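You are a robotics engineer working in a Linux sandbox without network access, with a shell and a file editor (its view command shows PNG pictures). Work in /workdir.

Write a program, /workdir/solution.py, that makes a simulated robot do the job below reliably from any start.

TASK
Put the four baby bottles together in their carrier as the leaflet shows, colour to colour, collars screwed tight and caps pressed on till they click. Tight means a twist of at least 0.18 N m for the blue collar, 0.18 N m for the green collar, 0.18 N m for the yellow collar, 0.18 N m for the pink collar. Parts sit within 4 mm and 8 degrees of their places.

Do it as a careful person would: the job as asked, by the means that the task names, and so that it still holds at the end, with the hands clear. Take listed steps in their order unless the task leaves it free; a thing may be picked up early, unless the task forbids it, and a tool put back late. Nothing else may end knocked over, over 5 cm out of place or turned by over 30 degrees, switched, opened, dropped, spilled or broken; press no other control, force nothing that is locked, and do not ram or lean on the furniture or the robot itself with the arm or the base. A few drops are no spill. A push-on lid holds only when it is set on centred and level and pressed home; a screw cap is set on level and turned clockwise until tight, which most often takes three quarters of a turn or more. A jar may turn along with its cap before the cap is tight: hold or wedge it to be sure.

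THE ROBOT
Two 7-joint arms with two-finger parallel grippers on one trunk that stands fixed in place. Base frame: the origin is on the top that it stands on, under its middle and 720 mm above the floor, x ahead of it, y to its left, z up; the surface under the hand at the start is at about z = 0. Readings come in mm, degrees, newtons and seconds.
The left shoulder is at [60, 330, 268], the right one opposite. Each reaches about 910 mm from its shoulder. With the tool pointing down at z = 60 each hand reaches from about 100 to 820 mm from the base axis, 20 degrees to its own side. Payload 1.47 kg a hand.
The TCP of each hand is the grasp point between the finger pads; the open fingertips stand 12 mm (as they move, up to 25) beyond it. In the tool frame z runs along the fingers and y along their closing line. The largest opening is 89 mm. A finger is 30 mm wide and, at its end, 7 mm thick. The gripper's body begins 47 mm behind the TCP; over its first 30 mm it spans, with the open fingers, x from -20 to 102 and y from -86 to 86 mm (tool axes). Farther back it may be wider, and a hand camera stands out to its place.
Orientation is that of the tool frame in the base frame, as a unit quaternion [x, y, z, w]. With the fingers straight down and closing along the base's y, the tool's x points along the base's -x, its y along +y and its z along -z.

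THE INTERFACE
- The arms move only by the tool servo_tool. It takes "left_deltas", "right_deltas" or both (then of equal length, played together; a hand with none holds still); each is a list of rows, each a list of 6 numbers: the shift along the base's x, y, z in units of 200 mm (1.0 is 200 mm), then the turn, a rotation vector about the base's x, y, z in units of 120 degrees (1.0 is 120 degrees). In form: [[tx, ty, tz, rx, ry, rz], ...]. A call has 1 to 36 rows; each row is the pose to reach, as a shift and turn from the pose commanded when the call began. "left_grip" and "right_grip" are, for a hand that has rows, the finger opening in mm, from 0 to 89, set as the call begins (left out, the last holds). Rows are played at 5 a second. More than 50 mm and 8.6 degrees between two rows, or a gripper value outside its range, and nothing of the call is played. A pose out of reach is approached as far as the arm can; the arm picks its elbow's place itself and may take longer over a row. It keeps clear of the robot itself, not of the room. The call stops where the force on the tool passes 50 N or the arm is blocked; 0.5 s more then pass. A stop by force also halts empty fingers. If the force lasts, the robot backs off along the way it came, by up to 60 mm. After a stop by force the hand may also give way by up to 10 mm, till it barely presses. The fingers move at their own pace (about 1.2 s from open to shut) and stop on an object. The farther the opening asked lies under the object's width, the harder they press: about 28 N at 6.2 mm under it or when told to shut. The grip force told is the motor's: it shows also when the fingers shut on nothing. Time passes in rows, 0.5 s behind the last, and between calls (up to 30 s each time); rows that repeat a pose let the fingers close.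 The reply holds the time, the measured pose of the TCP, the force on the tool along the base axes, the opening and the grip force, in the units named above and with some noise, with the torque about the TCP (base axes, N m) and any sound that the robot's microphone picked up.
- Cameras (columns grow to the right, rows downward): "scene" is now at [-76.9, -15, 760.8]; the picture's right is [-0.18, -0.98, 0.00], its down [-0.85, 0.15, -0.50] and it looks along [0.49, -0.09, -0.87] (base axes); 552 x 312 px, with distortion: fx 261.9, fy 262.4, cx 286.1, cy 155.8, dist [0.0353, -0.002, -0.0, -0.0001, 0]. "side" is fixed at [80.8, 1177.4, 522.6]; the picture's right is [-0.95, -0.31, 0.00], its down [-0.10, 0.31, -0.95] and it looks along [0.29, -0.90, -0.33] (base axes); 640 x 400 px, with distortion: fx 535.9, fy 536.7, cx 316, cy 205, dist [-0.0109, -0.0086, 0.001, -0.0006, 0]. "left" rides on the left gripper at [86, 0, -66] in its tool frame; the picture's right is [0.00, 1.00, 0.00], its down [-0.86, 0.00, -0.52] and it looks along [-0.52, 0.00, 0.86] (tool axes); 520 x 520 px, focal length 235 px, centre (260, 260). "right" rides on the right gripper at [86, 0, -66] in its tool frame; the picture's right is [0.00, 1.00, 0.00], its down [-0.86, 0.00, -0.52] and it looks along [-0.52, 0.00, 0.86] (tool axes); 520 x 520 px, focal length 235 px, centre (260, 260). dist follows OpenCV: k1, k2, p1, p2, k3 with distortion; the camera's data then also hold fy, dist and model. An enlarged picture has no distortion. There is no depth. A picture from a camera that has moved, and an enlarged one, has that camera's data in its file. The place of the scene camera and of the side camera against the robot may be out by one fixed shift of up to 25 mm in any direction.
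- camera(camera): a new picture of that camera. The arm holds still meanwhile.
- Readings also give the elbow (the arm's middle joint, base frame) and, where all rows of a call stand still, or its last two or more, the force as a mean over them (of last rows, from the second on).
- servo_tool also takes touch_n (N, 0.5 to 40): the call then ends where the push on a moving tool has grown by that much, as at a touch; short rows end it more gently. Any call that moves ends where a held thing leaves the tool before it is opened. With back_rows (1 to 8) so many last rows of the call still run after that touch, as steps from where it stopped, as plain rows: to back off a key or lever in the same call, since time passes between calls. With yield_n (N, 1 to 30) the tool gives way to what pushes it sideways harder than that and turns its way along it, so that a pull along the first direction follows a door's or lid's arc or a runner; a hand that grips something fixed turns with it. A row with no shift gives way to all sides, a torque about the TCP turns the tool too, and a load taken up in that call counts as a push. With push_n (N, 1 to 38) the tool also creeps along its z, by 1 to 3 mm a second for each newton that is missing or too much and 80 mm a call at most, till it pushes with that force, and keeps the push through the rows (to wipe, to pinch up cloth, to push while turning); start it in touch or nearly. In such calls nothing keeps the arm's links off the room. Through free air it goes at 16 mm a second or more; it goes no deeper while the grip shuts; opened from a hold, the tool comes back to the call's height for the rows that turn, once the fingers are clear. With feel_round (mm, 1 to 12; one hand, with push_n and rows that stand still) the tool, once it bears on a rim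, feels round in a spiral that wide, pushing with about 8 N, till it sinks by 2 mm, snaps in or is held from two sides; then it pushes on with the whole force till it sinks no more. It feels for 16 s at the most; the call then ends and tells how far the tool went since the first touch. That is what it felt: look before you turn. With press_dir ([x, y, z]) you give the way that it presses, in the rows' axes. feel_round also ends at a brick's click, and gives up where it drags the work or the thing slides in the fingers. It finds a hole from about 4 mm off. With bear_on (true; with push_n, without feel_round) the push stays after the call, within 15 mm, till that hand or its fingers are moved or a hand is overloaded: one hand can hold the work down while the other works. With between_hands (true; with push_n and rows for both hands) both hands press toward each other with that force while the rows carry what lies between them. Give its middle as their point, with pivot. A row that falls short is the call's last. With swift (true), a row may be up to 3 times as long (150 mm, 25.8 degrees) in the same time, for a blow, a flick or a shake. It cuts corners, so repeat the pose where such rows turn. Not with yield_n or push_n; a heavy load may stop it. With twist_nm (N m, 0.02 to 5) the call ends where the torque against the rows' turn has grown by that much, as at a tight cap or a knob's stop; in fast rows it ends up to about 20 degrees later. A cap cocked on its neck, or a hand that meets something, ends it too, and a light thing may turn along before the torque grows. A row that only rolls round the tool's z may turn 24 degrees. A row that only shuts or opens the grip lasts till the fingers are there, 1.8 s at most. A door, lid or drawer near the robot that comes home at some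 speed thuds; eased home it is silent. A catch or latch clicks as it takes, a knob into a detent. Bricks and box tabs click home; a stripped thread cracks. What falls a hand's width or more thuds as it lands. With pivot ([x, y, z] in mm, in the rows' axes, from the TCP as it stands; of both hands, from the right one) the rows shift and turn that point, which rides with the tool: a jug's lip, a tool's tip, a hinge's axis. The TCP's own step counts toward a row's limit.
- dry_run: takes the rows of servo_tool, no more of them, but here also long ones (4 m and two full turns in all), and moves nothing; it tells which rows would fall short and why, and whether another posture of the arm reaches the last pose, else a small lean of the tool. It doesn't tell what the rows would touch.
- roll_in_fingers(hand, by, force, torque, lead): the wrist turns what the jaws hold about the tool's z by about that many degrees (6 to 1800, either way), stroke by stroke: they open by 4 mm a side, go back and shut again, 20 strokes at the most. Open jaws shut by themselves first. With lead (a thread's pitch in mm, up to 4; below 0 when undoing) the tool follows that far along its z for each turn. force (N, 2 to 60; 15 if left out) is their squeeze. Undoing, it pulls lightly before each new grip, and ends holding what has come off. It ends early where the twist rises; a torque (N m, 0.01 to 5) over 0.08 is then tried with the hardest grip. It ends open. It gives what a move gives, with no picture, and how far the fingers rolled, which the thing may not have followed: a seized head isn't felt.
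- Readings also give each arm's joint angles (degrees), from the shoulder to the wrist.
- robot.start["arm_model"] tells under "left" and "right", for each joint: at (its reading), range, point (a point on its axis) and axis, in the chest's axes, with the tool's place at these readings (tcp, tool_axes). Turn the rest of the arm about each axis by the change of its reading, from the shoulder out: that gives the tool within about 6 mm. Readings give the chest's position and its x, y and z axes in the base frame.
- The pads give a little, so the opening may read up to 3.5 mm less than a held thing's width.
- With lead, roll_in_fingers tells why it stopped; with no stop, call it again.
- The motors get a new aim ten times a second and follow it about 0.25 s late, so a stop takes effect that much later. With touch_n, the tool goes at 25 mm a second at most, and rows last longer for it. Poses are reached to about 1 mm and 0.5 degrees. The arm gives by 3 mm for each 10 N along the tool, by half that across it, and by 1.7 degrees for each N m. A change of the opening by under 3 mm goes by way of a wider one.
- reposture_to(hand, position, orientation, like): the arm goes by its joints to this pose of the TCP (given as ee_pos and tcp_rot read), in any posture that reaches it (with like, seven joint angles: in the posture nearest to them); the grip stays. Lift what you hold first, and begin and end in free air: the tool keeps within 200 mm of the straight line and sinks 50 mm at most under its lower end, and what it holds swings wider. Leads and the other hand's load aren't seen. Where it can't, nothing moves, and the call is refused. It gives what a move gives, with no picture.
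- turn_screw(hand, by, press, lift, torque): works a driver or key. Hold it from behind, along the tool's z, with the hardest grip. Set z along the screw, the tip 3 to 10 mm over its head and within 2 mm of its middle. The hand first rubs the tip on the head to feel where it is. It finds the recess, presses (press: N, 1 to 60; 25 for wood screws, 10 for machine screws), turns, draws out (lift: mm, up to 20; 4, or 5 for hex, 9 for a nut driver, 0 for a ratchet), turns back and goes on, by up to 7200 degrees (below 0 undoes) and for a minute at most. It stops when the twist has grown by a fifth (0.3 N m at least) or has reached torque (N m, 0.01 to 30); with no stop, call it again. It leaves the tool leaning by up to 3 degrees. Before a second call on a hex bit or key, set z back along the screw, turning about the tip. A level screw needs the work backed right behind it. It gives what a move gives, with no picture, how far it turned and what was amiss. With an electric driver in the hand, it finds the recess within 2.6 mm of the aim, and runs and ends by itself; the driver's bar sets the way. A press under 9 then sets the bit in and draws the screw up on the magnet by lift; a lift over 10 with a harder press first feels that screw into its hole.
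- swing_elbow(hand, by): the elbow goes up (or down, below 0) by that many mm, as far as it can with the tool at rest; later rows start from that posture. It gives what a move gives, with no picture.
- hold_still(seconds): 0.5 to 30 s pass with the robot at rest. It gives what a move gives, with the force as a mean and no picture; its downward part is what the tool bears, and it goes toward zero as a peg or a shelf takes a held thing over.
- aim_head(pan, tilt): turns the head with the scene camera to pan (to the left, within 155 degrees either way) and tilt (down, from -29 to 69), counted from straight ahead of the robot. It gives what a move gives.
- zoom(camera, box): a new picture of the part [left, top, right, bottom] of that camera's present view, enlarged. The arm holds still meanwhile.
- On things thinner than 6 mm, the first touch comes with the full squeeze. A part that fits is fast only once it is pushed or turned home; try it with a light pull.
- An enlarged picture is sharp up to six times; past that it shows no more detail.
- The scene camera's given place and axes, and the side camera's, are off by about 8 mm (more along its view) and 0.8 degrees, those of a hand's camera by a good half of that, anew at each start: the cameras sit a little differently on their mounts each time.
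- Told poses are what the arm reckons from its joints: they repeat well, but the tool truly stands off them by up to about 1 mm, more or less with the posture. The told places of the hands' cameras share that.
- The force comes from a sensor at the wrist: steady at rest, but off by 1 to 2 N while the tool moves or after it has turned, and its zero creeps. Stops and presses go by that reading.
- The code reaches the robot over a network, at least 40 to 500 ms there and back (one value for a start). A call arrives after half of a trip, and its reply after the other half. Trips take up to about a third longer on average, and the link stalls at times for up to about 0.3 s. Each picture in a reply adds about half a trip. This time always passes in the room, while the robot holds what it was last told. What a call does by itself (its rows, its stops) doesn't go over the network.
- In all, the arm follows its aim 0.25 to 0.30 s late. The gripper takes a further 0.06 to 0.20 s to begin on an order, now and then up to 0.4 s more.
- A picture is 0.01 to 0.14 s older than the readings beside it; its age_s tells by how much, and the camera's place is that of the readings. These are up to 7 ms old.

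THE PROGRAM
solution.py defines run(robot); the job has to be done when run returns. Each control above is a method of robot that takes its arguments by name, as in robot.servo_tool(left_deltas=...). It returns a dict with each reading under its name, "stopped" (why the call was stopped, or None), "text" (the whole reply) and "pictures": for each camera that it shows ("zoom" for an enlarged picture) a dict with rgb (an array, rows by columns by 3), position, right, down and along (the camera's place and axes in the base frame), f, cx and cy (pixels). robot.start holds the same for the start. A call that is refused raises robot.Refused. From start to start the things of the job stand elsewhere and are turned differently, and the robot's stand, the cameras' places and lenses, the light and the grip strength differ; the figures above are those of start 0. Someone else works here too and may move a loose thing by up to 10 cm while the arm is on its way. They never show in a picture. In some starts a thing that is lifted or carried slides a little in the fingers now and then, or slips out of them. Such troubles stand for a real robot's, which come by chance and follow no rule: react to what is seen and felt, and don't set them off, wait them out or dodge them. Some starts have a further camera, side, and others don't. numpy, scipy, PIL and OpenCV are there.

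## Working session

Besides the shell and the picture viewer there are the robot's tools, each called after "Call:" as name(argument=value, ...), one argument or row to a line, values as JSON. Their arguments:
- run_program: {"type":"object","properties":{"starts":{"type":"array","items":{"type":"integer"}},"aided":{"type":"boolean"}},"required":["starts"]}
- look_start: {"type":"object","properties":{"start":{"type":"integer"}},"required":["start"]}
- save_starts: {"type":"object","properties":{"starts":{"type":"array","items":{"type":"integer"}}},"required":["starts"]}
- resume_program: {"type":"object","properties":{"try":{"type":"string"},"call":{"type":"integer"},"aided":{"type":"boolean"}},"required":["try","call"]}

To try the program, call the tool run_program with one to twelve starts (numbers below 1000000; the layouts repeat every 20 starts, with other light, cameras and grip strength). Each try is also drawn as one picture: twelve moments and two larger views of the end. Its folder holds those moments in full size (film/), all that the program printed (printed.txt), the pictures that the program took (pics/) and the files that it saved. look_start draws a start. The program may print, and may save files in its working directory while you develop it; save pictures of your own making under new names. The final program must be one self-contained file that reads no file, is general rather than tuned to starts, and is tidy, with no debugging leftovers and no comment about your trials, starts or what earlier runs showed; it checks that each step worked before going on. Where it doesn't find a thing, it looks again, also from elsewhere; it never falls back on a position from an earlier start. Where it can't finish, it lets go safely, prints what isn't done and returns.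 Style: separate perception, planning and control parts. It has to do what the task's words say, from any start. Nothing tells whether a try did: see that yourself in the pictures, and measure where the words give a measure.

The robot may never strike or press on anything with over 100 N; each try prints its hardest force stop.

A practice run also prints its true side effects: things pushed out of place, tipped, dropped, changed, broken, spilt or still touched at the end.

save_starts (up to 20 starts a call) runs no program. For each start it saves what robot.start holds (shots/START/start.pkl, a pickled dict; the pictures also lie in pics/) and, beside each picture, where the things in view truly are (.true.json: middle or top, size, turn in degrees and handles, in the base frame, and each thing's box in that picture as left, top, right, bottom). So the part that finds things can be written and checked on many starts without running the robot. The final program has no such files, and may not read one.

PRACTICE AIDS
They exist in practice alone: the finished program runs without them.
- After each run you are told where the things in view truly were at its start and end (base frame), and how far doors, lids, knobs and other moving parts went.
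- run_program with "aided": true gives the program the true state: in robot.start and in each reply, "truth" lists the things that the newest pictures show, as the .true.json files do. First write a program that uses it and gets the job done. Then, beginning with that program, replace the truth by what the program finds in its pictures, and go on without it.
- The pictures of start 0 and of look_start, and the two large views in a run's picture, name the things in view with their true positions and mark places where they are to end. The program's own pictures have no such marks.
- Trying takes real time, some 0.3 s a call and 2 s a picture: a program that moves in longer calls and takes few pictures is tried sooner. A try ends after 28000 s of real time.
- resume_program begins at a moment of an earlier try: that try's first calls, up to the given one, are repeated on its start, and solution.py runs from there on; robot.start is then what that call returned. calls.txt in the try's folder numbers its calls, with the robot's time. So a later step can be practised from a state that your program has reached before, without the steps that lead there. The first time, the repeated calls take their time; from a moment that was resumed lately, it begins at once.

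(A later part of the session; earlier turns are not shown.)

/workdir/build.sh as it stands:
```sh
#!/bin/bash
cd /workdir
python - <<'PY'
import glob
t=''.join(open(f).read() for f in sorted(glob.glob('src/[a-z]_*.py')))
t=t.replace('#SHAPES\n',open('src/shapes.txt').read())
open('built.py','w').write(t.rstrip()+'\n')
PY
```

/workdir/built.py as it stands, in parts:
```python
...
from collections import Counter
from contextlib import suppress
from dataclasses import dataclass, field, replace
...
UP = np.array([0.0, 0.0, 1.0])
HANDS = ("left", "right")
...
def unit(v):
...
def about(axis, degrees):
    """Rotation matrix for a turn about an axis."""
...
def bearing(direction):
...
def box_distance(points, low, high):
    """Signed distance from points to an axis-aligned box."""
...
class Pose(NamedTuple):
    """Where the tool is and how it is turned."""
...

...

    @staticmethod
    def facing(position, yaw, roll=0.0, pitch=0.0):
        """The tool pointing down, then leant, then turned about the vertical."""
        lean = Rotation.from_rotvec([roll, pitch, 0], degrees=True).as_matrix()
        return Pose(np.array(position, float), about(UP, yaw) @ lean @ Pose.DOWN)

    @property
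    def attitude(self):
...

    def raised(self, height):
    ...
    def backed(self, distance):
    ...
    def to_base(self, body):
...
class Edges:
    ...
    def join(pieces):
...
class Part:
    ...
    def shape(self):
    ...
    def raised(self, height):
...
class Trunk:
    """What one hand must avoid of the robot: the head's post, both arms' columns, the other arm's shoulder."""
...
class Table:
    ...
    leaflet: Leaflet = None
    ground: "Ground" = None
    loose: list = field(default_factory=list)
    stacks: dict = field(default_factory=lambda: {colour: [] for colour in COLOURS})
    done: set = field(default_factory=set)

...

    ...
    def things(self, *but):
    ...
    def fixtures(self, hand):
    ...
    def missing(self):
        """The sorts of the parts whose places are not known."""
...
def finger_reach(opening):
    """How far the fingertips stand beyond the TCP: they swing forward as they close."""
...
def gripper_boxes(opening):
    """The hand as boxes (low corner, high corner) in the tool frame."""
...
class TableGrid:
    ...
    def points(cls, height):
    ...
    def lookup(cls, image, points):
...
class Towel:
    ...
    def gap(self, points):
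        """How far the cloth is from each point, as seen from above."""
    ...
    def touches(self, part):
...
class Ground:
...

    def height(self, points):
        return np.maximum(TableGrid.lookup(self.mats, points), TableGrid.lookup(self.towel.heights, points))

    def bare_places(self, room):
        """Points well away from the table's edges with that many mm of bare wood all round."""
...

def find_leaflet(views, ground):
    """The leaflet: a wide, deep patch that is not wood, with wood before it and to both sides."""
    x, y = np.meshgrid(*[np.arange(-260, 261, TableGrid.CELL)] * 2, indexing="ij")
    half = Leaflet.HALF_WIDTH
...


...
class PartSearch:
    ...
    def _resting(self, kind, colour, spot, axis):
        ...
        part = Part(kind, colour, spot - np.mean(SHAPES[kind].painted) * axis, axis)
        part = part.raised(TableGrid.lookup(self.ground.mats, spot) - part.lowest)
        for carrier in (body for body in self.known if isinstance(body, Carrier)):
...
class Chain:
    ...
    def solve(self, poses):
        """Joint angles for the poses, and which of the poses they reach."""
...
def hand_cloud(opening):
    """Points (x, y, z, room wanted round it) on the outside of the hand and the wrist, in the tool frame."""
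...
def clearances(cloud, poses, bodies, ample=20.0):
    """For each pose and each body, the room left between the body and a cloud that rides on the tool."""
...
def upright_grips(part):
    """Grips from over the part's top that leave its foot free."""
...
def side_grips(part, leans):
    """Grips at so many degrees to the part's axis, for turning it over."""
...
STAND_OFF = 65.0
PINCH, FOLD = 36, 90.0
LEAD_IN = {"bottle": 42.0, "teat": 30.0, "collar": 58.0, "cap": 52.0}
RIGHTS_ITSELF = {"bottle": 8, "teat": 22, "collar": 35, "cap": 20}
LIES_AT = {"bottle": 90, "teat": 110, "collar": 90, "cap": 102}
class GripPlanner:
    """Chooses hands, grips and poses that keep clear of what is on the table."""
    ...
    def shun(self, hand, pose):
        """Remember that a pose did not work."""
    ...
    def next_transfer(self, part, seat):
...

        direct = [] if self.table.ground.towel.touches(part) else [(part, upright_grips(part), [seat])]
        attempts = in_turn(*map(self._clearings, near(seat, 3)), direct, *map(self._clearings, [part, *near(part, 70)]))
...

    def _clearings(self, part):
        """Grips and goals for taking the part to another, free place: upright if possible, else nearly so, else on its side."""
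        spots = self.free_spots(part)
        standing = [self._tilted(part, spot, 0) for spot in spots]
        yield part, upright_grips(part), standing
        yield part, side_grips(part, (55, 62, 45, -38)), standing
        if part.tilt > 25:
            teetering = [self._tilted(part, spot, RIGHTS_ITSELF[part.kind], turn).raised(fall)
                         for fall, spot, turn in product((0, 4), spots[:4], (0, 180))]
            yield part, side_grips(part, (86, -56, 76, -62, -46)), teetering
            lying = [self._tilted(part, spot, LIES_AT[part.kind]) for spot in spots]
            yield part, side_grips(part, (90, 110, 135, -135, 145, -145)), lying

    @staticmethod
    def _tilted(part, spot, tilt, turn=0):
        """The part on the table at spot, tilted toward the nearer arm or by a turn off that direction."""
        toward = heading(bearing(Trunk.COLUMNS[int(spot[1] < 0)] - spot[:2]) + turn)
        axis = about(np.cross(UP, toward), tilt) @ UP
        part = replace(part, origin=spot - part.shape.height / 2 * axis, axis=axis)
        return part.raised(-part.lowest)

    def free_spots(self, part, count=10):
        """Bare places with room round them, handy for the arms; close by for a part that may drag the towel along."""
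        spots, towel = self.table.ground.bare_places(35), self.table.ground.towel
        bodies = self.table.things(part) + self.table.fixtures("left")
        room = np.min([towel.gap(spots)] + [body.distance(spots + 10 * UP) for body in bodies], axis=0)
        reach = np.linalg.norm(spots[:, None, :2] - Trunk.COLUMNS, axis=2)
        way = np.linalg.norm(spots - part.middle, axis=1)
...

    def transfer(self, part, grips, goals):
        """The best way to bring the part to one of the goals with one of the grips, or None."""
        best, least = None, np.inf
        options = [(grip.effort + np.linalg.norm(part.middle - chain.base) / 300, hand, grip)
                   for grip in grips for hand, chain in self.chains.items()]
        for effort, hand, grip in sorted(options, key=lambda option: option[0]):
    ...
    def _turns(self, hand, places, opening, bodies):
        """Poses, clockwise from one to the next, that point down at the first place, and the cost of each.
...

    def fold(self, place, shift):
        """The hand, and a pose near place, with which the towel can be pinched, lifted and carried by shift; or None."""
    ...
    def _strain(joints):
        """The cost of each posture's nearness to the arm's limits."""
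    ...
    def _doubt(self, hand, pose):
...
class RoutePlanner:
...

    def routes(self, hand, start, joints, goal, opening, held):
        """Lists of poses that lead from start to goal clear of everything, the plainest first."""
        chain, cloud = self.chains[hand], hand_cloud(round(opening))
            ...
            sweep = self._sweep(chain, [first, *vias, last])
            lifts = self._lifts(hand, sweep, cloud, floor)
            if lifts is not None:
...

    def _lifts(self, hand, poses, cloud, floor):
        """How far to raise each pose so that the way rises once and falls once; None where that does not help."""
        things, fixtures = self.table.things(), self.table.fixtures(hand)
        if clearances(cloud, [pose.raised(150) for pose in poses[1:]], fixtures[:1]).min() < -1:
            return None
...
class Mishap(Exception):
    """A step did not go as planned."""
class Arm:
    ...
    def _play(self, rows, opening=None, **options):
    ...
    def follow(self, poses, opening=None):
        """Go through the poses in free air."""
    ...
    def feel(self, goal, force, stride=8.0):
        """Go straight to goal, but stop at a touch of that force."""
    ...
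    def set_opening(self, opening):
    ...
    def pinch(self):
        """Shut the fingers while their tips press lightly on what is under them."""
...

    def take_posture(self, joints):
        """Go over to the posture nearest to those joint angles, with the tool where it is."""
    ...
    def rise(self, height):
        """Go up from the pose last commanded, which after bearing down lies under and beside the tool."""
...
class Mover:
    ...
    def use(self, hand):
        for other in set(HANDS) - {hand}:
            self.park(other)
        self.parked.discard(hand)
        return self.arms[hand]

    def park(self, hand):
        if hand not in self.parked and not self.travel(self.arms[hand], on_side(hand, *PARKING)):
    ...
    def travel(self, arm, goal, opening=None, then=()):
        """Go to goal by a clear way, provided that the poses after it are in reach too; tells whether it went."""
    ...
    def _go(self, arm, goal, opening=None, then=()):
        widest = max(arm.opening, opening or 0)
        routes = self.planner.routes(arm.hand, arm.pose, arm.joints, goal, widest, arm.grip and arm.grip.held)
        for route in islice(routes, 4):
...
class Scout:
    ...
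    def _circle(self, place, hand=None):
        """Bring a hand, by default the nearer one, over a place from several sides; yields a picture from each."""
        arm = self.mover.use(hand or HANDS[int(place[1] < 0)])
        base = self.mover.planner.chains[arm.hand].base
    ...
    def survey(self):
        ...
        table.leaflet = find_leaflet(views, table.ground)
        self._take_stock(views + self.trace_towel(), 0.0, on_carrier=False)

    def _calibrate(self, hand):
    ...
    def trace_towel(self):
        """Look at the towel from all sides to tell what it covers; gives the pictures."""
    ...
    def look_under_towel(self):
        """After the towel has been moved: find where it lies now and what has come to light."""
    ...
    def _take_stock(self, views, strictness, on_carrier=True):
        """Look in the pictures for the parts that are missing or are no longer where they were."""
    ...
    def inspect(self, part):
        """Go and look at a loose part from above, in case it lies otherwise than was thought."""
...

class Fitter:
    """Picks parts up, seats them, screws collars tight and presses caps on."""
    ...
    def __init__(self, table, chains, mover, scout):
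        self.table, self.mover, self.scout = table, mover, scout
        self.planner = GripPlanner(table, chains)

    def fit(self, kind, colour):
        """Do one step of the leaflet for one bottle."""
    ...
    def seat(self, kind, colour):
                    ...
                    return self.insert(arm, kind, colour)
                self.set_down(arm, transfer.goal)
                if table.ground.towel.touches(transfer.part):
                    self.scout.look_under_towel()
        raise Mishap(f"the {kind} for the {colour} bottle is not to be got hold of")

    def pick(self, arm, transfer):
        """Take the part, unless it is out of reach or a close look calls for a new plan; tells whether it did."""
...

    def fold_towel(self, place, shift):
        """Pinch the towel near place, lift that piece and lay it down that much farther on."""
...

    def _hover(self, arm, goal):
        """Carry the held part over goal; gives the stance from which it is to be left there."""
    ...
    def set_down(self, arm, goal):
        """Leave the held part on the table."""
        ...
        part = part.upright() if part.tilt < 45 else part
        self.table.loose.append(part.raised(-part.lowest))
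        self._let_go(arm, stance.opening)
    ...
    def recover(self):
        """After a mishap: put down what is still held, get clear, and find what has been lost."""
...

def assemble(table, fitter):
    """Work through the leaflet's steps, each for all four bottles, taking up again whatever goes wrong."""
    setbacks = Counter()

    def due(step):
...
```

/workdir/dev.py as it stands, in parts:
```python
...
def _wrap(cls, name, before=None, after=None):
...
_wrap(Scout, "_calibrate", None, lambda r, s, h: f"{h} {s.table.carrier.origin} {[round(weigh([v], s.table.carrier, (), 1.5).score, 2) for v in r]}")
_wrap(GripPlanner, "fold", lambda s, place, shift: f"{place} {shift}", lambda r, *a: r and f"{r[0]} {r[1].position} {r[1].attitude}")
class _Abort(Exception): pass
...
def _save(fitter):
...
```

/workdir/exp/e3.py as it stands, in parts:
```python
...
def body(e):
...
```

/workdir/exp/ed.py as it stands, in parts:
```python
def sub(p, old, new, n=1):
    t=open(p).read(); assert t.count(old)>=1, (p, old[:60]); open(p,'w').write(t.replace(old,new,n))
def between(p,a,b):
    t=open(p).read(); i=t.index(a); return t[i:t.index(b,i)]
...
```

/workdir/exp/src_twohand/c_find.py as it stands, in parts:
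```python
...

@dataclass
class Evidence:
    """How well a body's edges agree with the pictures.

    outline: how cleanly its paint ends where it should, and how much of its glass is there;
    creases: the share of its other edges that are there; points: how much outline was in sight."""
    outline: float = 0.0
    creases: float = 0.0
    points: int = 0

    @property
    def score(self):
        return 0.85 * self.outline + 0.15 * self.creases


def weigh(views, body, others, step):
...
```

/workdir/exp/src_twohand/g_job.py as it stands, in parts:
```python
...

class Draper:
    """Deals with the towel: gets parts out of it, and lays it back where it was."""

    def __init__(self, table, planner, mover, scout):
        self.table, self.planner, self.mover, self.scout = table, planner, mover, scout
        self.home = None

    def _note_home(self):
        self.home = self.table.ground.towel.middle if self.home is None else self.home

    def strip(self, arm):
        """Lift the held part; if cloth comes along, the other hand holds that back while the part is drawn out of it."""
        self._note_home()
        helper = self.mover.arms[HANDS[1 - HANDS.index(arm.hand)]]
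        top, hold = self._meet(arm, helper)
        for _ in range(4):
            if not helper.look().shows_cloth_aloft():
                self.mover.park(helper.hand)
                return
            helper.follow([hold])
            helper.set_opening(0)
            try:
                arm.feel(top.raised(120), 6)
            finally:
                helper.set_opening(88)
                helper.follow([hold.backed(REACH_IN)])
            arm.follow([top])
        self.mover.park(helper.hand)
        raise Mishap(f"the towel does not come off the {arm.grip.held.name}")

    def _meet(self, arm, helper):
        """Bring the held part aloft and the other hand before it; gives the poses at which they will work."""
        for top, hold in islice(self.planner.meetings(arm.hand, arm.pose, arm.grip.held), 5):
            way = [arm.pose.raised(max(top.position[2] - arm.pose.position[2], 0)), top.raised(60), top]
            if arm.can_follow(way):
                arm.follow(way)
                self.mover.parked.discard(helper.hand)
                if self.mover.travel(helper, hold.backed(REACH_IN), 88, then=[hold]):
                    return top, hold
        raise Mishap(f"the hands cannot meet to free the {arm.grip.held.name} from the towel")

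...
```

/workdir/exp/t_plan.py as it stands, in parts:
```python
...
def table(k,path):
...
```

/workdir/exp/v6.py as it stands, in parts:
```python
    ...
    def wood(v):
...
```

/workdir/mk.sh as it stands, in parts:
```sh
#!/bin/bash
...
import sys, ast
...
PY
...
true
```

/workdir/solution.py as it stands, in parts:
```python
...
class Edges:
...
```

```bash
cd /workdir && cp -r src exp/src_029 && cat > exp/edit_towel1.py <<'E'
exec(open('/workdir/exp/ed.py').read())
# models
open(A,'a').write('''

@dataclass
class Hand:
    """A hand with its wrist, as something for the other hand to avoid."""
    pose: Pose
    opening: float

    WRIST = ((-60, -60, -330), (60, 60, -150))
    middle, size = np.zeros(3), np.inf

    def distance(self, points):
        local = (points - self.pose.position) @ self.pose.rotation
        return np.min([box_distance(local, *box) for box in [*gripper_boxes(self.opening), self.WRIST]], axis=0)
''')
sub(A,'''    @staticmethod
    def post_distance(points):''','''    @staticmethod
    def hands(place):
        """The hand that is nearer to a place, and the farther one."""
        return HANDS if place[1] >= 0 else HANDS[::-1]

    @staticmethod
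    def post_distance(points):''')
# planner
sub(P,between(P,'    def _clearings(self, part):','    @staticmethod\n    def _tilted'),'''    def _clearings(self, part):
        """Hands, grips and goals for taking the part to another, free place.

        The towel may cling to a part that it touches. So the farther hand draws such a part off, which leaves the nearer
        one free to hold the cloth; where it cannot, the nearer hand first brings the part within its reach."""
        towel = self.table.ground.towel
        if not towel.touches(part):
            yield from self._moves(HANDS, part, self.free_spots(part))
            return
        near, far = Trunk.hands(towel.middle)
        if np.linalg.norm((part.middle - self.chains[far].base)[:2]) < FAR_REACH + 40:
            yield from self._moves([far], part, self.free_spots(part, np.linalg.norm(part.middle - towel.middle) + PULL))
        yield from self._moves([near], part, self._meeting_spots(part, far))

    def _moves(self, hands, part, spots):
        """Ways to take the part to one of the spots: upright if possible, else nearly so, else on its side."""
        standing = [self._tilted(part, spot, 0) for spot in spots]
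        yield hands, part, upright_grips(part), standing
        yield hands, part, side_grips(part, (55, 62, 45, -38)), standing
        if part.tilt > 25:
            teetering = [self._tilted(part, spot, RIGHTS_ITSELF[part.kind], turn).raised(fall)
                         for fall, spot, turn in product((0, 4), spots[:4], (0, 180))]
            yield hands, part, side_grips(part, (86, -56, 76, -62, -46)), teetering
            lying = [self._tilted(part, spot, LIES_AT[part.kind]) for spot in spots]
            yield hands, part, side_grips(part, (90, 110, 135, -135, 145, -145)), lying

''')
sub(P,'[(part, upright_grips(part), [seat])]','[(HANDS, part, upright_grips(part), [seat])]')
sub(P,between(P,'    def free_spots(self','    def transfer('),'''    def free_spots(self, part, off_towel=0.0):
        """Free places for the part that are handy for the arms, and at least so far from the towel's middle."""
        spots, room = self._bare_spots(part)
        reach = np.linalg.norm(spots[:, None, :2] - Trunk.COLUMNS, axis=2)
        costs = (np.abs(reach.min(1) - 470) + 2 * np.maximum(reach.max(1) - 680, 0) * (part.tilt < 25)
                 + 0.4 * np.linalg.norm(spots - part.middle, axis=1) + 3 * np.maximum(90 - room, 0))
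        if off_towel:
            costs += 10 * np.maximum(off_towel - np.linalg.norm(spots - self.table.ground.towel.middle, axis=1), 0)
        return self._scattered(spots, costs, part)

    def _meeting_spots(self, part, hand):
        """Free places for the part, as near to the towel as may be, from which that hand can take it."""
        spots, room = self._bare_spots(part)
        costs = (np.linalg.norm(spots - part.middle, axis=1) + np.linalg.norm(spots - self.table.ground.towel.middle, axis=1)
                 + 10 * np.maximum(np.linalg.norm(spots - self.chains[hand].base, axis=1) - FAR_REACH, 0)
                 + 2 * np.maximum(70 - room, 0))
        return self._scattered(spots, costs, part)

    def _bare_spots(self, part):
        """Bare places on the table that have room round them, and that room."""
        spots = self.table.ground.bare_places(35)
        bodies = self.table.things(part) + self.table.fixtures("left")
        room = np.min([self.table.ground.towel.gap(spots)] + [body.distance(spots + 10 * UP) for body in bodies], axis=0)
        return spots[room > 50], room[room > 50]

    @staticmethod
    def _scattered(spots, costs, part, count=10):
        """The cheapest of the spots that lie well apart from each other and from the part."""
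        chosen = [part.middle]
        for spot in spots[np.argsort(costs)]:
            if len(chosen) <= count and all(np.linalg.norm(spot - other) > 70 for other in chosen):
                chosen.append(spot)
        return chosen[1:]

''')
sub(P,'def transfer(self, part, grips, goals):','def transfer(self, hands, part, grips, goals):')
sub(P,'''(grip.effort + np.linalg.norm(part.middle - chain.base) / 300, hand, grip)
                   for grip in grips for hand, chain in self.chains.items()]''','''(grip.effort + np.linalg.norm(part.middle - self.chains[hand].base) / 300, hand, grip)
                   for grip, hand in product(grips, hands)]''')
sub(P,'PINCH, FOLD = 36, 90.0\n','FAR_REACH, PULL = 800.0, 180.0\n')
sub(P,between(P,'    def fold(self','    @staticmethod\n    def _tenable'),'''    def on_towel(self, place, opening, way):
        """The hand, and a pose on the cloth near place from which it can make the shifts of that way; or None."""
        towel = self.table.ground.towel
        spots = towel.cells[towel.depths > 10]
        for spot in spots[np.argsort(np.linalg.norm(spots - place, axis=1))[:600:5]]:
            tcp = spot + finger_reach(opening) * UP
            for hand in Trunk.hands(spot):
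                poses, costs = self._turns(hand, [tcp, *(tcp + shift for shift in way)], opening, self.table.things())
                costs += [self._doubt(hand, pose) for pose in poses]
                if costs.min() < 10:
                    return hand, poses[costs.argmin()]
        return None

    def pins(self, hand, part, holder):
        """Poses in which that hand's shut fingertips hold the towel down beside the part that the holder has taken."""
        towel, chain = self.table.ground.towel, self.chains[hand]
        bodies = self.table.things() + self.table.fixtures(hand) + [part, holder]
        gaps = np.linalg.norm((towel.cells - part.middle)[:, :2], axis=1) - part.shape.radius
        order = np.argsort(np.abs(gaps - 40) - 2 * np.minimum(towel.depths, 20))
        for spot in towel.cells[order[:600:10]]:
            away = about(np.cross(UP, spot - holder.pose.backed(150).position), 20)
            turns = [away @ Pose.facing(spot, bearing(spot - chain.base) + yaw).rotation for yaw in range(45, 316, 30)]
            poses = [Pose(spot + 3 * UP, rotation).backed(finger_reach(0)) for rotation in turns]
            ways = poses + [pose.raised(STAND_OFF) for pose in poses]
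            joints, reached = chain.solve(ways)
            room = clearances(hand_cloud(0), ways, bodies, 40).min(1)
            costs = np.where(reached & (room > 12), self._strain(joints) - room / 15, np.inf).reshape(2, -1).max(0)
            if costs.min() < 5:
                yield poses[costs.argmin()]

''')
sub(P,'def routes(self, hand, start, joints, goal, opening, held):\n        """Lists of poses that lead from start to goal clear of everything, the plainest first."""',
 'def routes(self, hand, start, joints, goal, opening, held, company):\n        """Lists of poses that lead from start to goal clear of everything and of the company, the plainest first."""')
sub(P,'lifts = self._lifts(hand, sweep, cloud, floor)','lifts = self._lifts(sweep, cloud, floor, self.table.fixtures(hand) + company)')
sub(P,'def _lifts(self, hand, poses, cloud, floor):','def _lifts(self, poses, cloud, floor, fixtures):')
sub(P,'things, fixtures = self.table.things(), self.table.fixtures(hand)\n        if clearances(cloud, [pose.raised(150)','things = self.table.things()\n        if clearances(cloud, [pose.raised(150)')
# control
sub(F,'''    def take_posture(''','''    def pin(self):
        """Press on what is under the fingertips, and keep that up while the other hand works."""
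        self._play(np.zeros((6, 6)), push_n=12, bear_on=True)

    def wipe(self, shift):
        """Move by shift with the fingertips pressing lightly."""
        self._play(np.outer([*np.linspace(0, 1, 10), 1], [*shift, 0, 0, 0]), push_n=4)

    def take_posture(''')
# job
sub(G,'''        routes = self.planner.routes(arm.hand, arm.pose, arm.joints, goal, widest, arm.grip and arm.grip.held)''',
'''        company = [Hand(other.pose, other.opening) for other in self.arms.values() if other.hand not in self.parked | {arm.hand}]
        routes = self.planner.routes(arm.hand, arm.pose, arm.joints, goal, widest, arm.grip and arm.grip.held, company)''')
sub(G,'''    def park(self, hand):''','''    def join(self, hand):
        """Bring that hand into use beside the other one."""
        self.parked.discard(hand)
        return self.arms[hand]

    def park(self, hand):''')
sub(G,'''            self.park(other)
        self.parked.discard(hand)
        return self.arms[hand]
''','''            self.park(other)
        return self.join(hand)
''')
sub(G,'hand or HANDS[int(place[1] < 0)]','hand or Trunk.hands(place)[0]')
sub(G,'''        self._take_stock(views + self.trace_towel(), 0.0, on_carrier=False)''','''        self._take_stock(views + self.trace_towel(), 0.0, on_carrier=False)
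        table.towel_as_found = table.ground.towel''')
sub(A,'''    ground: "Ground" = None
''','''    ground: "Ground" = None
    towel_as_found: "Towel" = None
''')
sub(G,between(G,'    def fold_towel(','    def _hover('),'')
sub(G,'class Fitter:','''class Draper:
    """Handles the towel: holds it down, turns it up in search of a part, and puts it back where it lay."""
    PINCH, SPREAD, HOVER = 36, 60, 90.0

    def __init__(self, table, planner, mover, scout):
        self.table, self.planner, self.mover, self.scout = table, planner, mover, scout

    @contextmanager
    def holding_down(self, holder):
        """With the hand that is nearer to the towel, if it is free, hold the cloth down by the part that the holder has."""
        hand = Trunk.hands(self.table.ground.towel.middle)[0]
        if hand == holder.hand:
            yield
            return
        arm = self.mover.join(hand)
        try:
            pins = self.planner.pins(hand, holder.pose.to_base(holder.grip.held), Hand(holder.pose, holder.opening))
            for pose in islice(pins, 4):
                if self.mover.travel(arm, pose.raised(STAND_OFF), 0, then=[pose]):
                    arm.feel(pose.raised(-5), 5)
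                    arm.pin()
                    break
            yield
        finally:
            arm.rise(60)
            self.mover.park(hand)

    def _touch(self, place, opening, way):
        """Set the fingertips on the cloth near place; gives the arm and its pose there."""
        for _ in range(3):
            plan = self.planner.on_towel(place, opening, [self.HOVER * UP, *way])
            if not plan:
                break
            hand, pose = plan
            arm = self.mover.use(hand)
            if self.mover.travel(arm, pose.raised(self.HOVER), opening, then=[pose]):
                arm.feel(pose.raised(-3), 4)
                return arm, pose
            self.planner.shun(hand, pose)
        raise Mishap("the towel is not to be got hold of")

    def fold(self, place, target, height):
        """Pinch the cloth near place, lift it so high, and let it down over the target."""
        shift = target - place
        arm, pose = self._touch(place, self.PINCH, [shift + height * UP, shift + 50 * UP])
        arm.pinch()
        arm.rise(40)
        over = Pose(pose.position + shift, pose.rotation)
        arm.follow([pose.raised(height / 2), over.raised(height), over.raised(110)])
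        arm.feel(over.raised(50), 3)
        arm.set_opening(self.PINCH + 10)
        arm.follow([over.raised(150)])
        self.scout.look_under_towel()

    def slide(self, shift):
        """Push the whole towel along the table."""
        arm, _ = self._touch(self.table.ground.towel.middle, self.SPREAD, [shift])
        arm.wipe(shift)
        arm.rise(40)
        arm.follow([arm.pose.raised(60)])
        self.scout.look_under_towel()

    def put_back(self):
        """Gather the towel up where it was found, if it has been drawn away; tells whether it lies there."""
        home = self.table.towel_as_found
        for _ in range(6):
            towel = self.table.ground.towel
            if towel is home or not len(towel.cells):
                return towel is home
            miss, strays = home.middle - towel.middle, home.gap(towel.cells)
            if np.linalg.norm(miss) < 18 and strays.max() < 90:
                return True
            if strays.max() > 70:
                self.fold(towel.cells[strays.argmax()], home.middle - 20 * unit(miss), 300)
            else:
                self.slide(miss)
        return False


class Fitter:''')
sub(G,'''        self.planner = GripPlanner(table, chains)
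''','''        self.planner = GripPlanner(table, chains)
        self.draper = Draper(table, self.planner, mover, scout)
''')
sub(G,'''                self.set_down(arm, transfer.goal)
                if table.ground.towel.touches(transfer.part):
                    self.scout.look_under_towel()
''','''                if table.ground.towel.touches(transfer.part):
                    self._draw_off(arm, transfer.goal)
                else:
                    self.set_down(arm, transfer.goal)
''')
sub(G,'''    def _hover(self, arm, goal):''','''    def _draw_off(self, arm, goal):
        """Take the held part away from the towel and leave it at goal; once it is free, put the towel back."""
        with self.draper.holding_down(arm):
            self.set_down(arm, goal)
        self.scout.look_under_towel()
        if not any(map(self.table.ground.towel.touches, self.table.loose)):
            self.draper.put_back()

    def _hover(self, arm, goal):''')
sub(G,'''        assemble(table, fitter)
    except''','''        assemble(table, fitter)
        if not fitter.draper.put_back():
            print("Not done: the towel is not back where it lay.")
    except''')
sub(A,'from contextlib import suppress','from contextlib import contextmanager, suppress')
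sub('/workdir/dev.py','''_wrap(GripPlanner, "fold", lambda s, place, shift: f"{place} {shift}", lambda r, *a: r and f"{r[0]} {r[1].position} {r[1].attitude}")''',
'''_wrap(GripPlanner, "on_towel", lambda s, place, o, way: f"{place} {o} {way}", lambda r, *a: r and f"{r[0]} {r[1].position} {r[1].attitude}")
_wrap(Draper, "put_back", lambda s: f"home {s.table.towel_as_found.middle} now {s.table.ground.towel.middle}", lambda r, s: f"{r} miss {s.table.towel_as_found.middle - s.table.ground.towel.middle}")''')
E
python exp/edit_towel1.py && ./mk.sh && ls runs/020_start24/*.pkl runs/020_start33/*.pkl runs/029_start42/*.pkl runs/020_start3[02]/*.pkl | tr '\n' ' '; grep -h " fit " runs/020_start24/log.txt runs/020_start33/log.txt runs/029_start42/log.txt | tr '\n' ';'; sed -n 1,60p src/c_find.py | grep -n "class TableGrid" -A40
```

```text
2420 built.py
runs/020_start24/fits.pkl runs/020_start24/state_137.pkl runs/020_start30/fits.pkl runs/020_start30/state_110.pkl runs/020_start30/state_126.pkl runs/020_start30/state_144.pkl runs/020_start30/state_162.pkl runs/020_start30/state_178.pkl runs/020_start30/state_216.pkl runs/020_start30/state_247.pkl runs/020_start30/state_323.pkl runs/020_start30/state_496.pkl runs/020_start30/state_678.pkl runs/020_start30/state_92.pkl runs/020_start32/fits.pkl runs/020_start32/state_110.pkl runs/020_start32/state_126.pkl runs/020_start32/state_144.pkl runs/020_start32/state_160.pkl runs/020_start32/state_176.pkl runs/020_start32/state_211.pkl runs/020_start32/state_227.pkl runs/020_start32/state_247.pkl runs/020_start32/state_429.pkl runs/020_start32/state_611.pkl runs/020_start32/state_793.pkl runs/020_start32/state_92.pkl runs/020_start33/fits.pkl runs/020_start33/state_141.pkl runs/029_start42/fits.pkl runs/029_start42/state_110.pkl runs/029_start42/state_126.pkl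 runs/029_start42/state_142.pkl runs/029_start42/state_158.pkl runs/029_start42/state_174.pkl runs/029_start42/state_190.pkl runs/029_start42/state_206.pkl runs/029_start42/state_222.pkl runs/029_start42/state_254.pkl runs/029_start42/state_282.pkl runs/029_start42/state_298.pkl runs/029_start42/state_326.pkl runs/029_start42/state_347.pkl runs/029_start42/state_375.pkl runs/029_start42/state_499.pkl runs/029_start42/state_530.pkl runs/029_start42/state_547.pkl runs/029_start42/state_564.pkl runs/029_start42/state_581.pkl runs/029_start42/state_92.pkl #92 [142] fit ('bottle', 'pink');#110 [187] fit ('bottle', 'yellow');#126 [224] fit ('bottle', 'green');#142 [257] fit ('bottle', 'blue');#158 [290] fit ('teat', 'pink');#174 [319] fit ('teat', 'yellow');#190 [351] fit ('teat', 'green');#206 [385] fit ('teat', 'blue');#222 [417] fit ('collar', 'blue');#282 [537] fit ('collar', 'green');#326 [632] fit ('collar', 'yellow');#375 [732] fit ('collar', 'pink');#530 [1048] fit ('cap', 'blue');#547 [1081] fit ('cap', 'green');#564 [1114] fit ('cap', 'yellow');#581 [1146] fit ('cap', 'pink');2:class TableGrid:
3-    """Cells over the part of the table that the arms can reach."""
4-    CELL = 4.0
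5-    X = np.arange(-120.0, 800.0, CELL)
6-    Y = np.arange(-900.0, 860.0, CELL)
7-
8-    @classmethod
9-    def points(cls, height):
10-        x, y = np.meshgrid(cls.X, cls.Y, indexing="ij")
11-        return np.dstack([x, y, np.full_like(x, height)])
12-
13-    @classmethod
14-    def mosaic(cls, views, layer, height):
15-        """An image layer of the views, laid on a level plane and averaged over those that see each cell."""
16-        points = cls.points(height)
17-        total, count = 0.0, 1e-6
18-        for view in views:
19-            pixels = view.project(points)
20-            steepness = unit(view.eye - points)[..., 2]
21-            weight = view.sample(view.open, pixels, smooth=False) * np.clip(steepness, 0, 0.8) ** 3
22-            total, count = total + view.sample(layer(view), pixels) * weight[..., None], count + weight
23-        return total / count[..., None]
24-
25-    @classmethod
26-    def peaks(cls, image, height, least, most):
27-        image = cv2.GaussianBlur(image.astype(np.float32), (0, 0), 1.8)
28-        rows, columns = np.nonzero((image == ndimage.maximum_filter(image, 9)) & (image > least))
29-        order = np.argsort(-image[rows, columns])[:most]
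30-        return [np.array([cls.X[rows[k]], cls.Y[columns[k]], height]) for k in order]
31-
32-    @classmethod
33-    def lookup(cls, image, points):
34-        rows = np.clip(np.round((points[..., 0] - cls.X[0]) / cls.CELL).astype(int), 0, len(cls.X) - 1)
35-        columns = np.clip(np.round((points[..., 1] - cls.Y[0]) / cls.CELL).astype(int), 0, len(cls.Y) - 1)
36-        return image[rows, columns]
37-
38-
39-@dataclass
40-class Evidence:
41-    """How well a body's edges agree with the pictures.
42-
```

```bash
cd /workdir && cat > exp/pl13.py <<'E'
import sys,time; sys.path.insert(0,'/workdir')
import os; os.chdir('/tmp')
import importlib.util, numpy as np
spec=importlib.util.spec_from_file_location('solution','/workdir/solution.py'); S=importlib.util.module_from_spec(spec); sys.modules['solution']=S; spec.loader.exec_module(S)
import cv2, tools
ims=[]
for path in ('020_start33/state_141','020_start24/state_137','029_start42/state_222'):
    f=S._load(f'/workdir/runs/{path}.pkl',None); T=f.table; tw=T.ground.towel
    arm=f.mover.arms['right']
    if arm.grip:
        p=arm.pose.to_base(arm.grip.held); p=p.upright(); p=p.raised(-p.lowest); T.loose.append(p)
    touching=[p for p in T.loose if tw.touches(p)]
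    print(path,'towel',tw.middle,[(p.name,p.middle) for p in touching])
    im=np.zeros((*T.ground.wood.shape,3),np.uint8); im[...,1]=T.ground.wood*90; im[T.ground.mats>0]=120; im[tw.heights>0]=(200,40,40)
    im=cv2.resize(im,None,fx=2,fy=2,interpolation=0)
    px=lambda q:(int((q[1]-S.TableGrid.Y[0])/2),int((q[0]-S.TableGrid.X[0])/2))
    for p in T.parts(): cv2.circle(im,px(p.middle),12,(255,255,255),1)
    cv2.circle(im,px([60,330]),400,(255,255,0),1)
    for p in touching[:1]:
        for step in range(2):
            t0=time.time(); tr=f.planner.next_transfer(p,T.seat(p.kind,p.colour))
            print('  ',tr and (tr.hand,round(S._lean(tr.grip)),tr.pick.cost,tr.pick.pose.attitude,tr.goal.middle),f'{time.time()-t0:.1f}s')
            if not tr: break
            cv2.arrowedLine(im,px(p.middle),px(tr.goal.middle),(0,255,255),1)
            if tr.hand=='left':
                hp=tr.pick.pose.raised(25); t0=time.time(); T.loose.remove(p)
                for pose in S.islice(f.planner.pins('right',hp.to_base(tr.grip.held),S.Hand(hp,tr.grip.width)),3): print('     pin',pose.position,pose.attitude); cv2.circle(im,px(pose.position),3,(255,0,255),-1)
                print(f'{time.time()-t0:.1f}s'); break
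            # pretend that the towel follows
            shift=(tr.goal.middle-p.middle)*[1,1,0]; T.loose.remove(p); p=tr.goal; T.loose.append(p)
            k=np.round(shift[:2]/4).astype(int); tw.cells=tw.cells+shift; tw.middle=tw.middle+shift; tw.gaps=np.roll(tw.gaps,k,(0,1)); tw.heights=np.roll(tw.heights,k,(0,1))
    ims.append(im[60:430,60:560][::-1,::-1].copy())
tools.montage(ims,3,'/workdir/view/a.png',1)
E
python exp/pl13.py
```

```text
020_start33/state_141 towel [ 542.3 -564.5    0. ] [('green collar', array([ 535.1, -446.1,    9.5]))]
   ('right', 0, np.float64(1.9114958356216782), array([135.,   0.,   0.]), array([ 528. , -324. ,    9.5])) 0.5s
   ('left', 28, np.float64(2.5211722983747205), array([135.,   0.,  28.]), array([480. , 132. ,   9.5])) 0.4s
     pin [ 560.9 -425.1   25.8] [ 95.    8.1 -18.3]
     pin [ 544.2 -429.5   25.8] [ 94.2   6.5 -18.9]
     pin [ 514.9 -425.9   25.8] [ 64.   12.9 -15.3]
1.8s
020_start24/state_137 towel [ 434.4 -560.9    0. ] [('yellow cap', array([ 441.2, -428.6,   23. ]))]
   ('right', 0, np.float64(0.1512564391703949), array([105.,   0.,   0.]), array([ 456., -348.,   23.])) 0.3s
   ('left', 20, np.float64(0.16098537410109462), array([120.,  -0.,  20.]), array([ 384., -108.,   23.])) 0.2s
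     pin [ 443.4 -463.7   25.8] [ 86.8   2.7 -19.8]
     pin [ 447.6 -475.7   25.8] [ 85.4   3.5 -19.7]
     pin [ 430.8 -475.7   25.8] [ 54.6  11.6 -16.3]
2.9s
029_start42/state_222 towel [ 471.1 -591.7    0. ] [('pink collar', array([ 428.6, -514.7,    9.7]))]
   ('right', -10, np.float64(3.491220449854624), array([124.7,   0.4, -10.2]), array([ 432. , -180. ,    9.5])) 2.9s
   ('left', 0, np.float64(6.834498622354877), array([120.,   0.,   0.]), array([432. ,  60. ,   9.5])) 2.0s
4.3s
```

View /workdir/view/a.png

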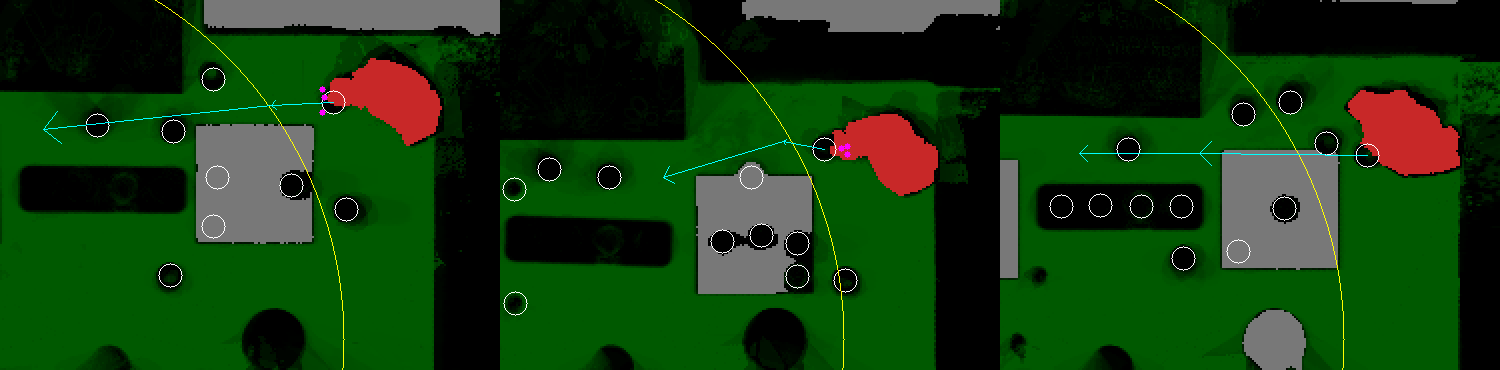

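```bash
cd /workdir && cat > exp/edit_towel2.py <<'E'
exec(open('/workdir/exp/ed.py').read())
sub(D,between(D,'    def height(self, points):','\n\ndef find_leaflet'),'''    def floor(self, points):
        """How high a part stands at those points."""
        return TableGrid.lookup(self.mats, points)

    def height(self, points):
        return np.maximum(self.floor(points), TableGrid.lookup(self.towel.heights, points))

    def bare_places(self, room):
        """Points well away from the table's edges with that many mm of bare wood, or else of bare mat, all round."""
        wood, mat = (ndimage.distance_transform_edt(cover & (self.towel.heights == 0)) * TableGrid.CELL > room
                     for cover in (self.wood > 0.6, self.mats > 0))
        top = cv2.fillConvexPoly(np.zeros(wood.shape, np.uint8), cv2.convexHull(np.argwhere(wood.T).astype(np.int32)), 1)
        free = (wood | mat) & (ndimage.distance_transform_edt(np.pad(top, 1))[1:-1, 1:-1] * TableGrid.CELL > 70)
        return (TableGrid.points(0.0) + self.mats[..., None] * UP)[::6, ::6][free[::6, ::6]]
''')
sub(D,'TableGrid.lookup(self.ground.mats, spot)','self.ground.floor(spot)')
sub(P,'''        return part.raised(-part.lowest)

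    def free_spots''','''        return part.raised(spot[2] - part.lowest)

    def free_spots''')
sub(P,'''                 + 0.4 * np.linalg.norm(spots - part.middle, axis=1) + 3 * np.maximum(90 - room, 0))''',
'''                 + 0.4 * np.linalg.norm(spots - part.middle, axis=1) + 3 * np.maximum(90 - room, 0) + 300 * (spots[:, 2] > 0))''')
sub(G,'self.table.loose.append(part.raised(-part.lowest))','self.table.loose.append(part.raised(self.table.ground.floor(part.middle) - part.lowest))')
E
python exp/edit_towel2.py && cat > exp/e17.py <<'E'
def _variant(tag):
    for k in range(50):
        try: _os.mkdir(f"/tmp/variant_{tag}_{k}"); return k
        except FileExistsError: pass
def _free_all(table, fitter):
    for _ in range(7):
        part = next((p for p in table.loose if table.ground.towel.touches(p)), None)
        if not part: break
        try:
            colour = part.colour if part.kind != "teat" else "blue"
            transfer = fitter.planner.next_transfer(part, table.seat(part.kind, colour).raised(300))
            if not transfer: fitter.scout.inspect(part); continue
            arm = fitter.mover.use(transfer.hand)
            if fitter.pick(arm, transfer):
                print(transfer.hand, part.name, part.middle, "->", transfer.goal.middle)
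                if table.ground.towel.touches(transfer.part): fitter._draw_off(arm, transfer.goal)
                else: fitter.set_down(arm, transfer.goal)
        except Mishap as m:
            print("Setback", m); fitter.recover()
def assemble(table, fitter):
    scout, draper = fitter.scout, fitter.draper
    _save(fitter)
    if table.missing():
        v = _variant("e17"); t = table.ground.towel
        tip = t.cells[t.cells[:, 1].argmax()]; out = unit(tip - t.middle)
        print("variant", v, "tip", tip, "middle", t.middle)
        if v == 0: draper.fold(tip, t.middle - 40 * out, 300)
        if v == 1: draper.fold(tip, t.middle + [-230, 40, 0], 300)
        if v == 2: draper.fold(t.cells[t.cells[:, 0].argmin()], t.middle + [-260, 10, 0], 120)
        _save(fitter)
        print("missing", table.missing())
        if table.missing(): raise _Abort
    _free_all(table, fitter)
E
./mk.sh exp/e17.py && python exp/pl13.py
```

```text
2425 built.py
020_start33/state_141 towel [ 542.3 -564.5    0. ] [('green collar', array([ 535.1, -446.1,    9.5]))]
   ('right', 0, np.float64(1.9114958356216782), array([135.,   0.,   0.]), array([ 528. , -324. ,    9.5])) 0.6s
   ('left', 28, np.float64(2.5211722983747205), array([135.,   0.,  28.]), array([480. , 132. ,   9.5])) 0.4s
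     pin [ 560.9 -425.1   25.8] [ 95.    8.1 -18.3]
     pin [ 544.2 -429.5   25.8] [ 94.2   6.5 -18.9]
     pin [ 514.9 -425.9   25.8] [ 64.   12.9 -15.3]
1.8s
020_start24/state_137 towel [ 434.4 -560.9    0. ] [('yellow cap', array([ 441.2, -428.6,   23. ]))]
   ('right', 0, np.float64(0.1512564391703949), array([105.,   0.,   0.]), array([ 456., -348.,   23.])) 0.3s
   ('left', 20, np.float64(0.16098537410109462), array([120.,  -0.,  20.]), array([ 384., -108.,   23.])) 0.2s
     pin [ 443.4 -463.7   25.8] [ 86.8   2.7 -19.8]
     pin [ 447.6 -475.7   25.8] [ 85.4   3.5 -19.7]
     pin [ 430.8 -475.7   25.8] [ 54.6  11.6 -16.3]
2.9s
029_start42/state_222 towel [ 471.1 -591.7    0. ] [('pink collar', array([ 428.6, -514.7,    9.7]))]
   ('right', -10, np.float64(3.491220449854624), array([124.7,   0.4, -10.2]), array([ 384. , -396. ,   17.5])) 1.9s
   ('left', 28, np.float64(2.0463694020412175), array([120.,  -0.,  28.]), array([ 432. , -132. ,    9.5])) 0.6s
     pin [ 418.8 -492.8   25.8] [111.4   0.9 -20. ]
     pin [ 410.3 -497.    25.8] [110.4   0.2 -20. ]
     pin [ 376.8 -501.4   25.8] [ 77.6   7.5 -18.5]
4.0s
```

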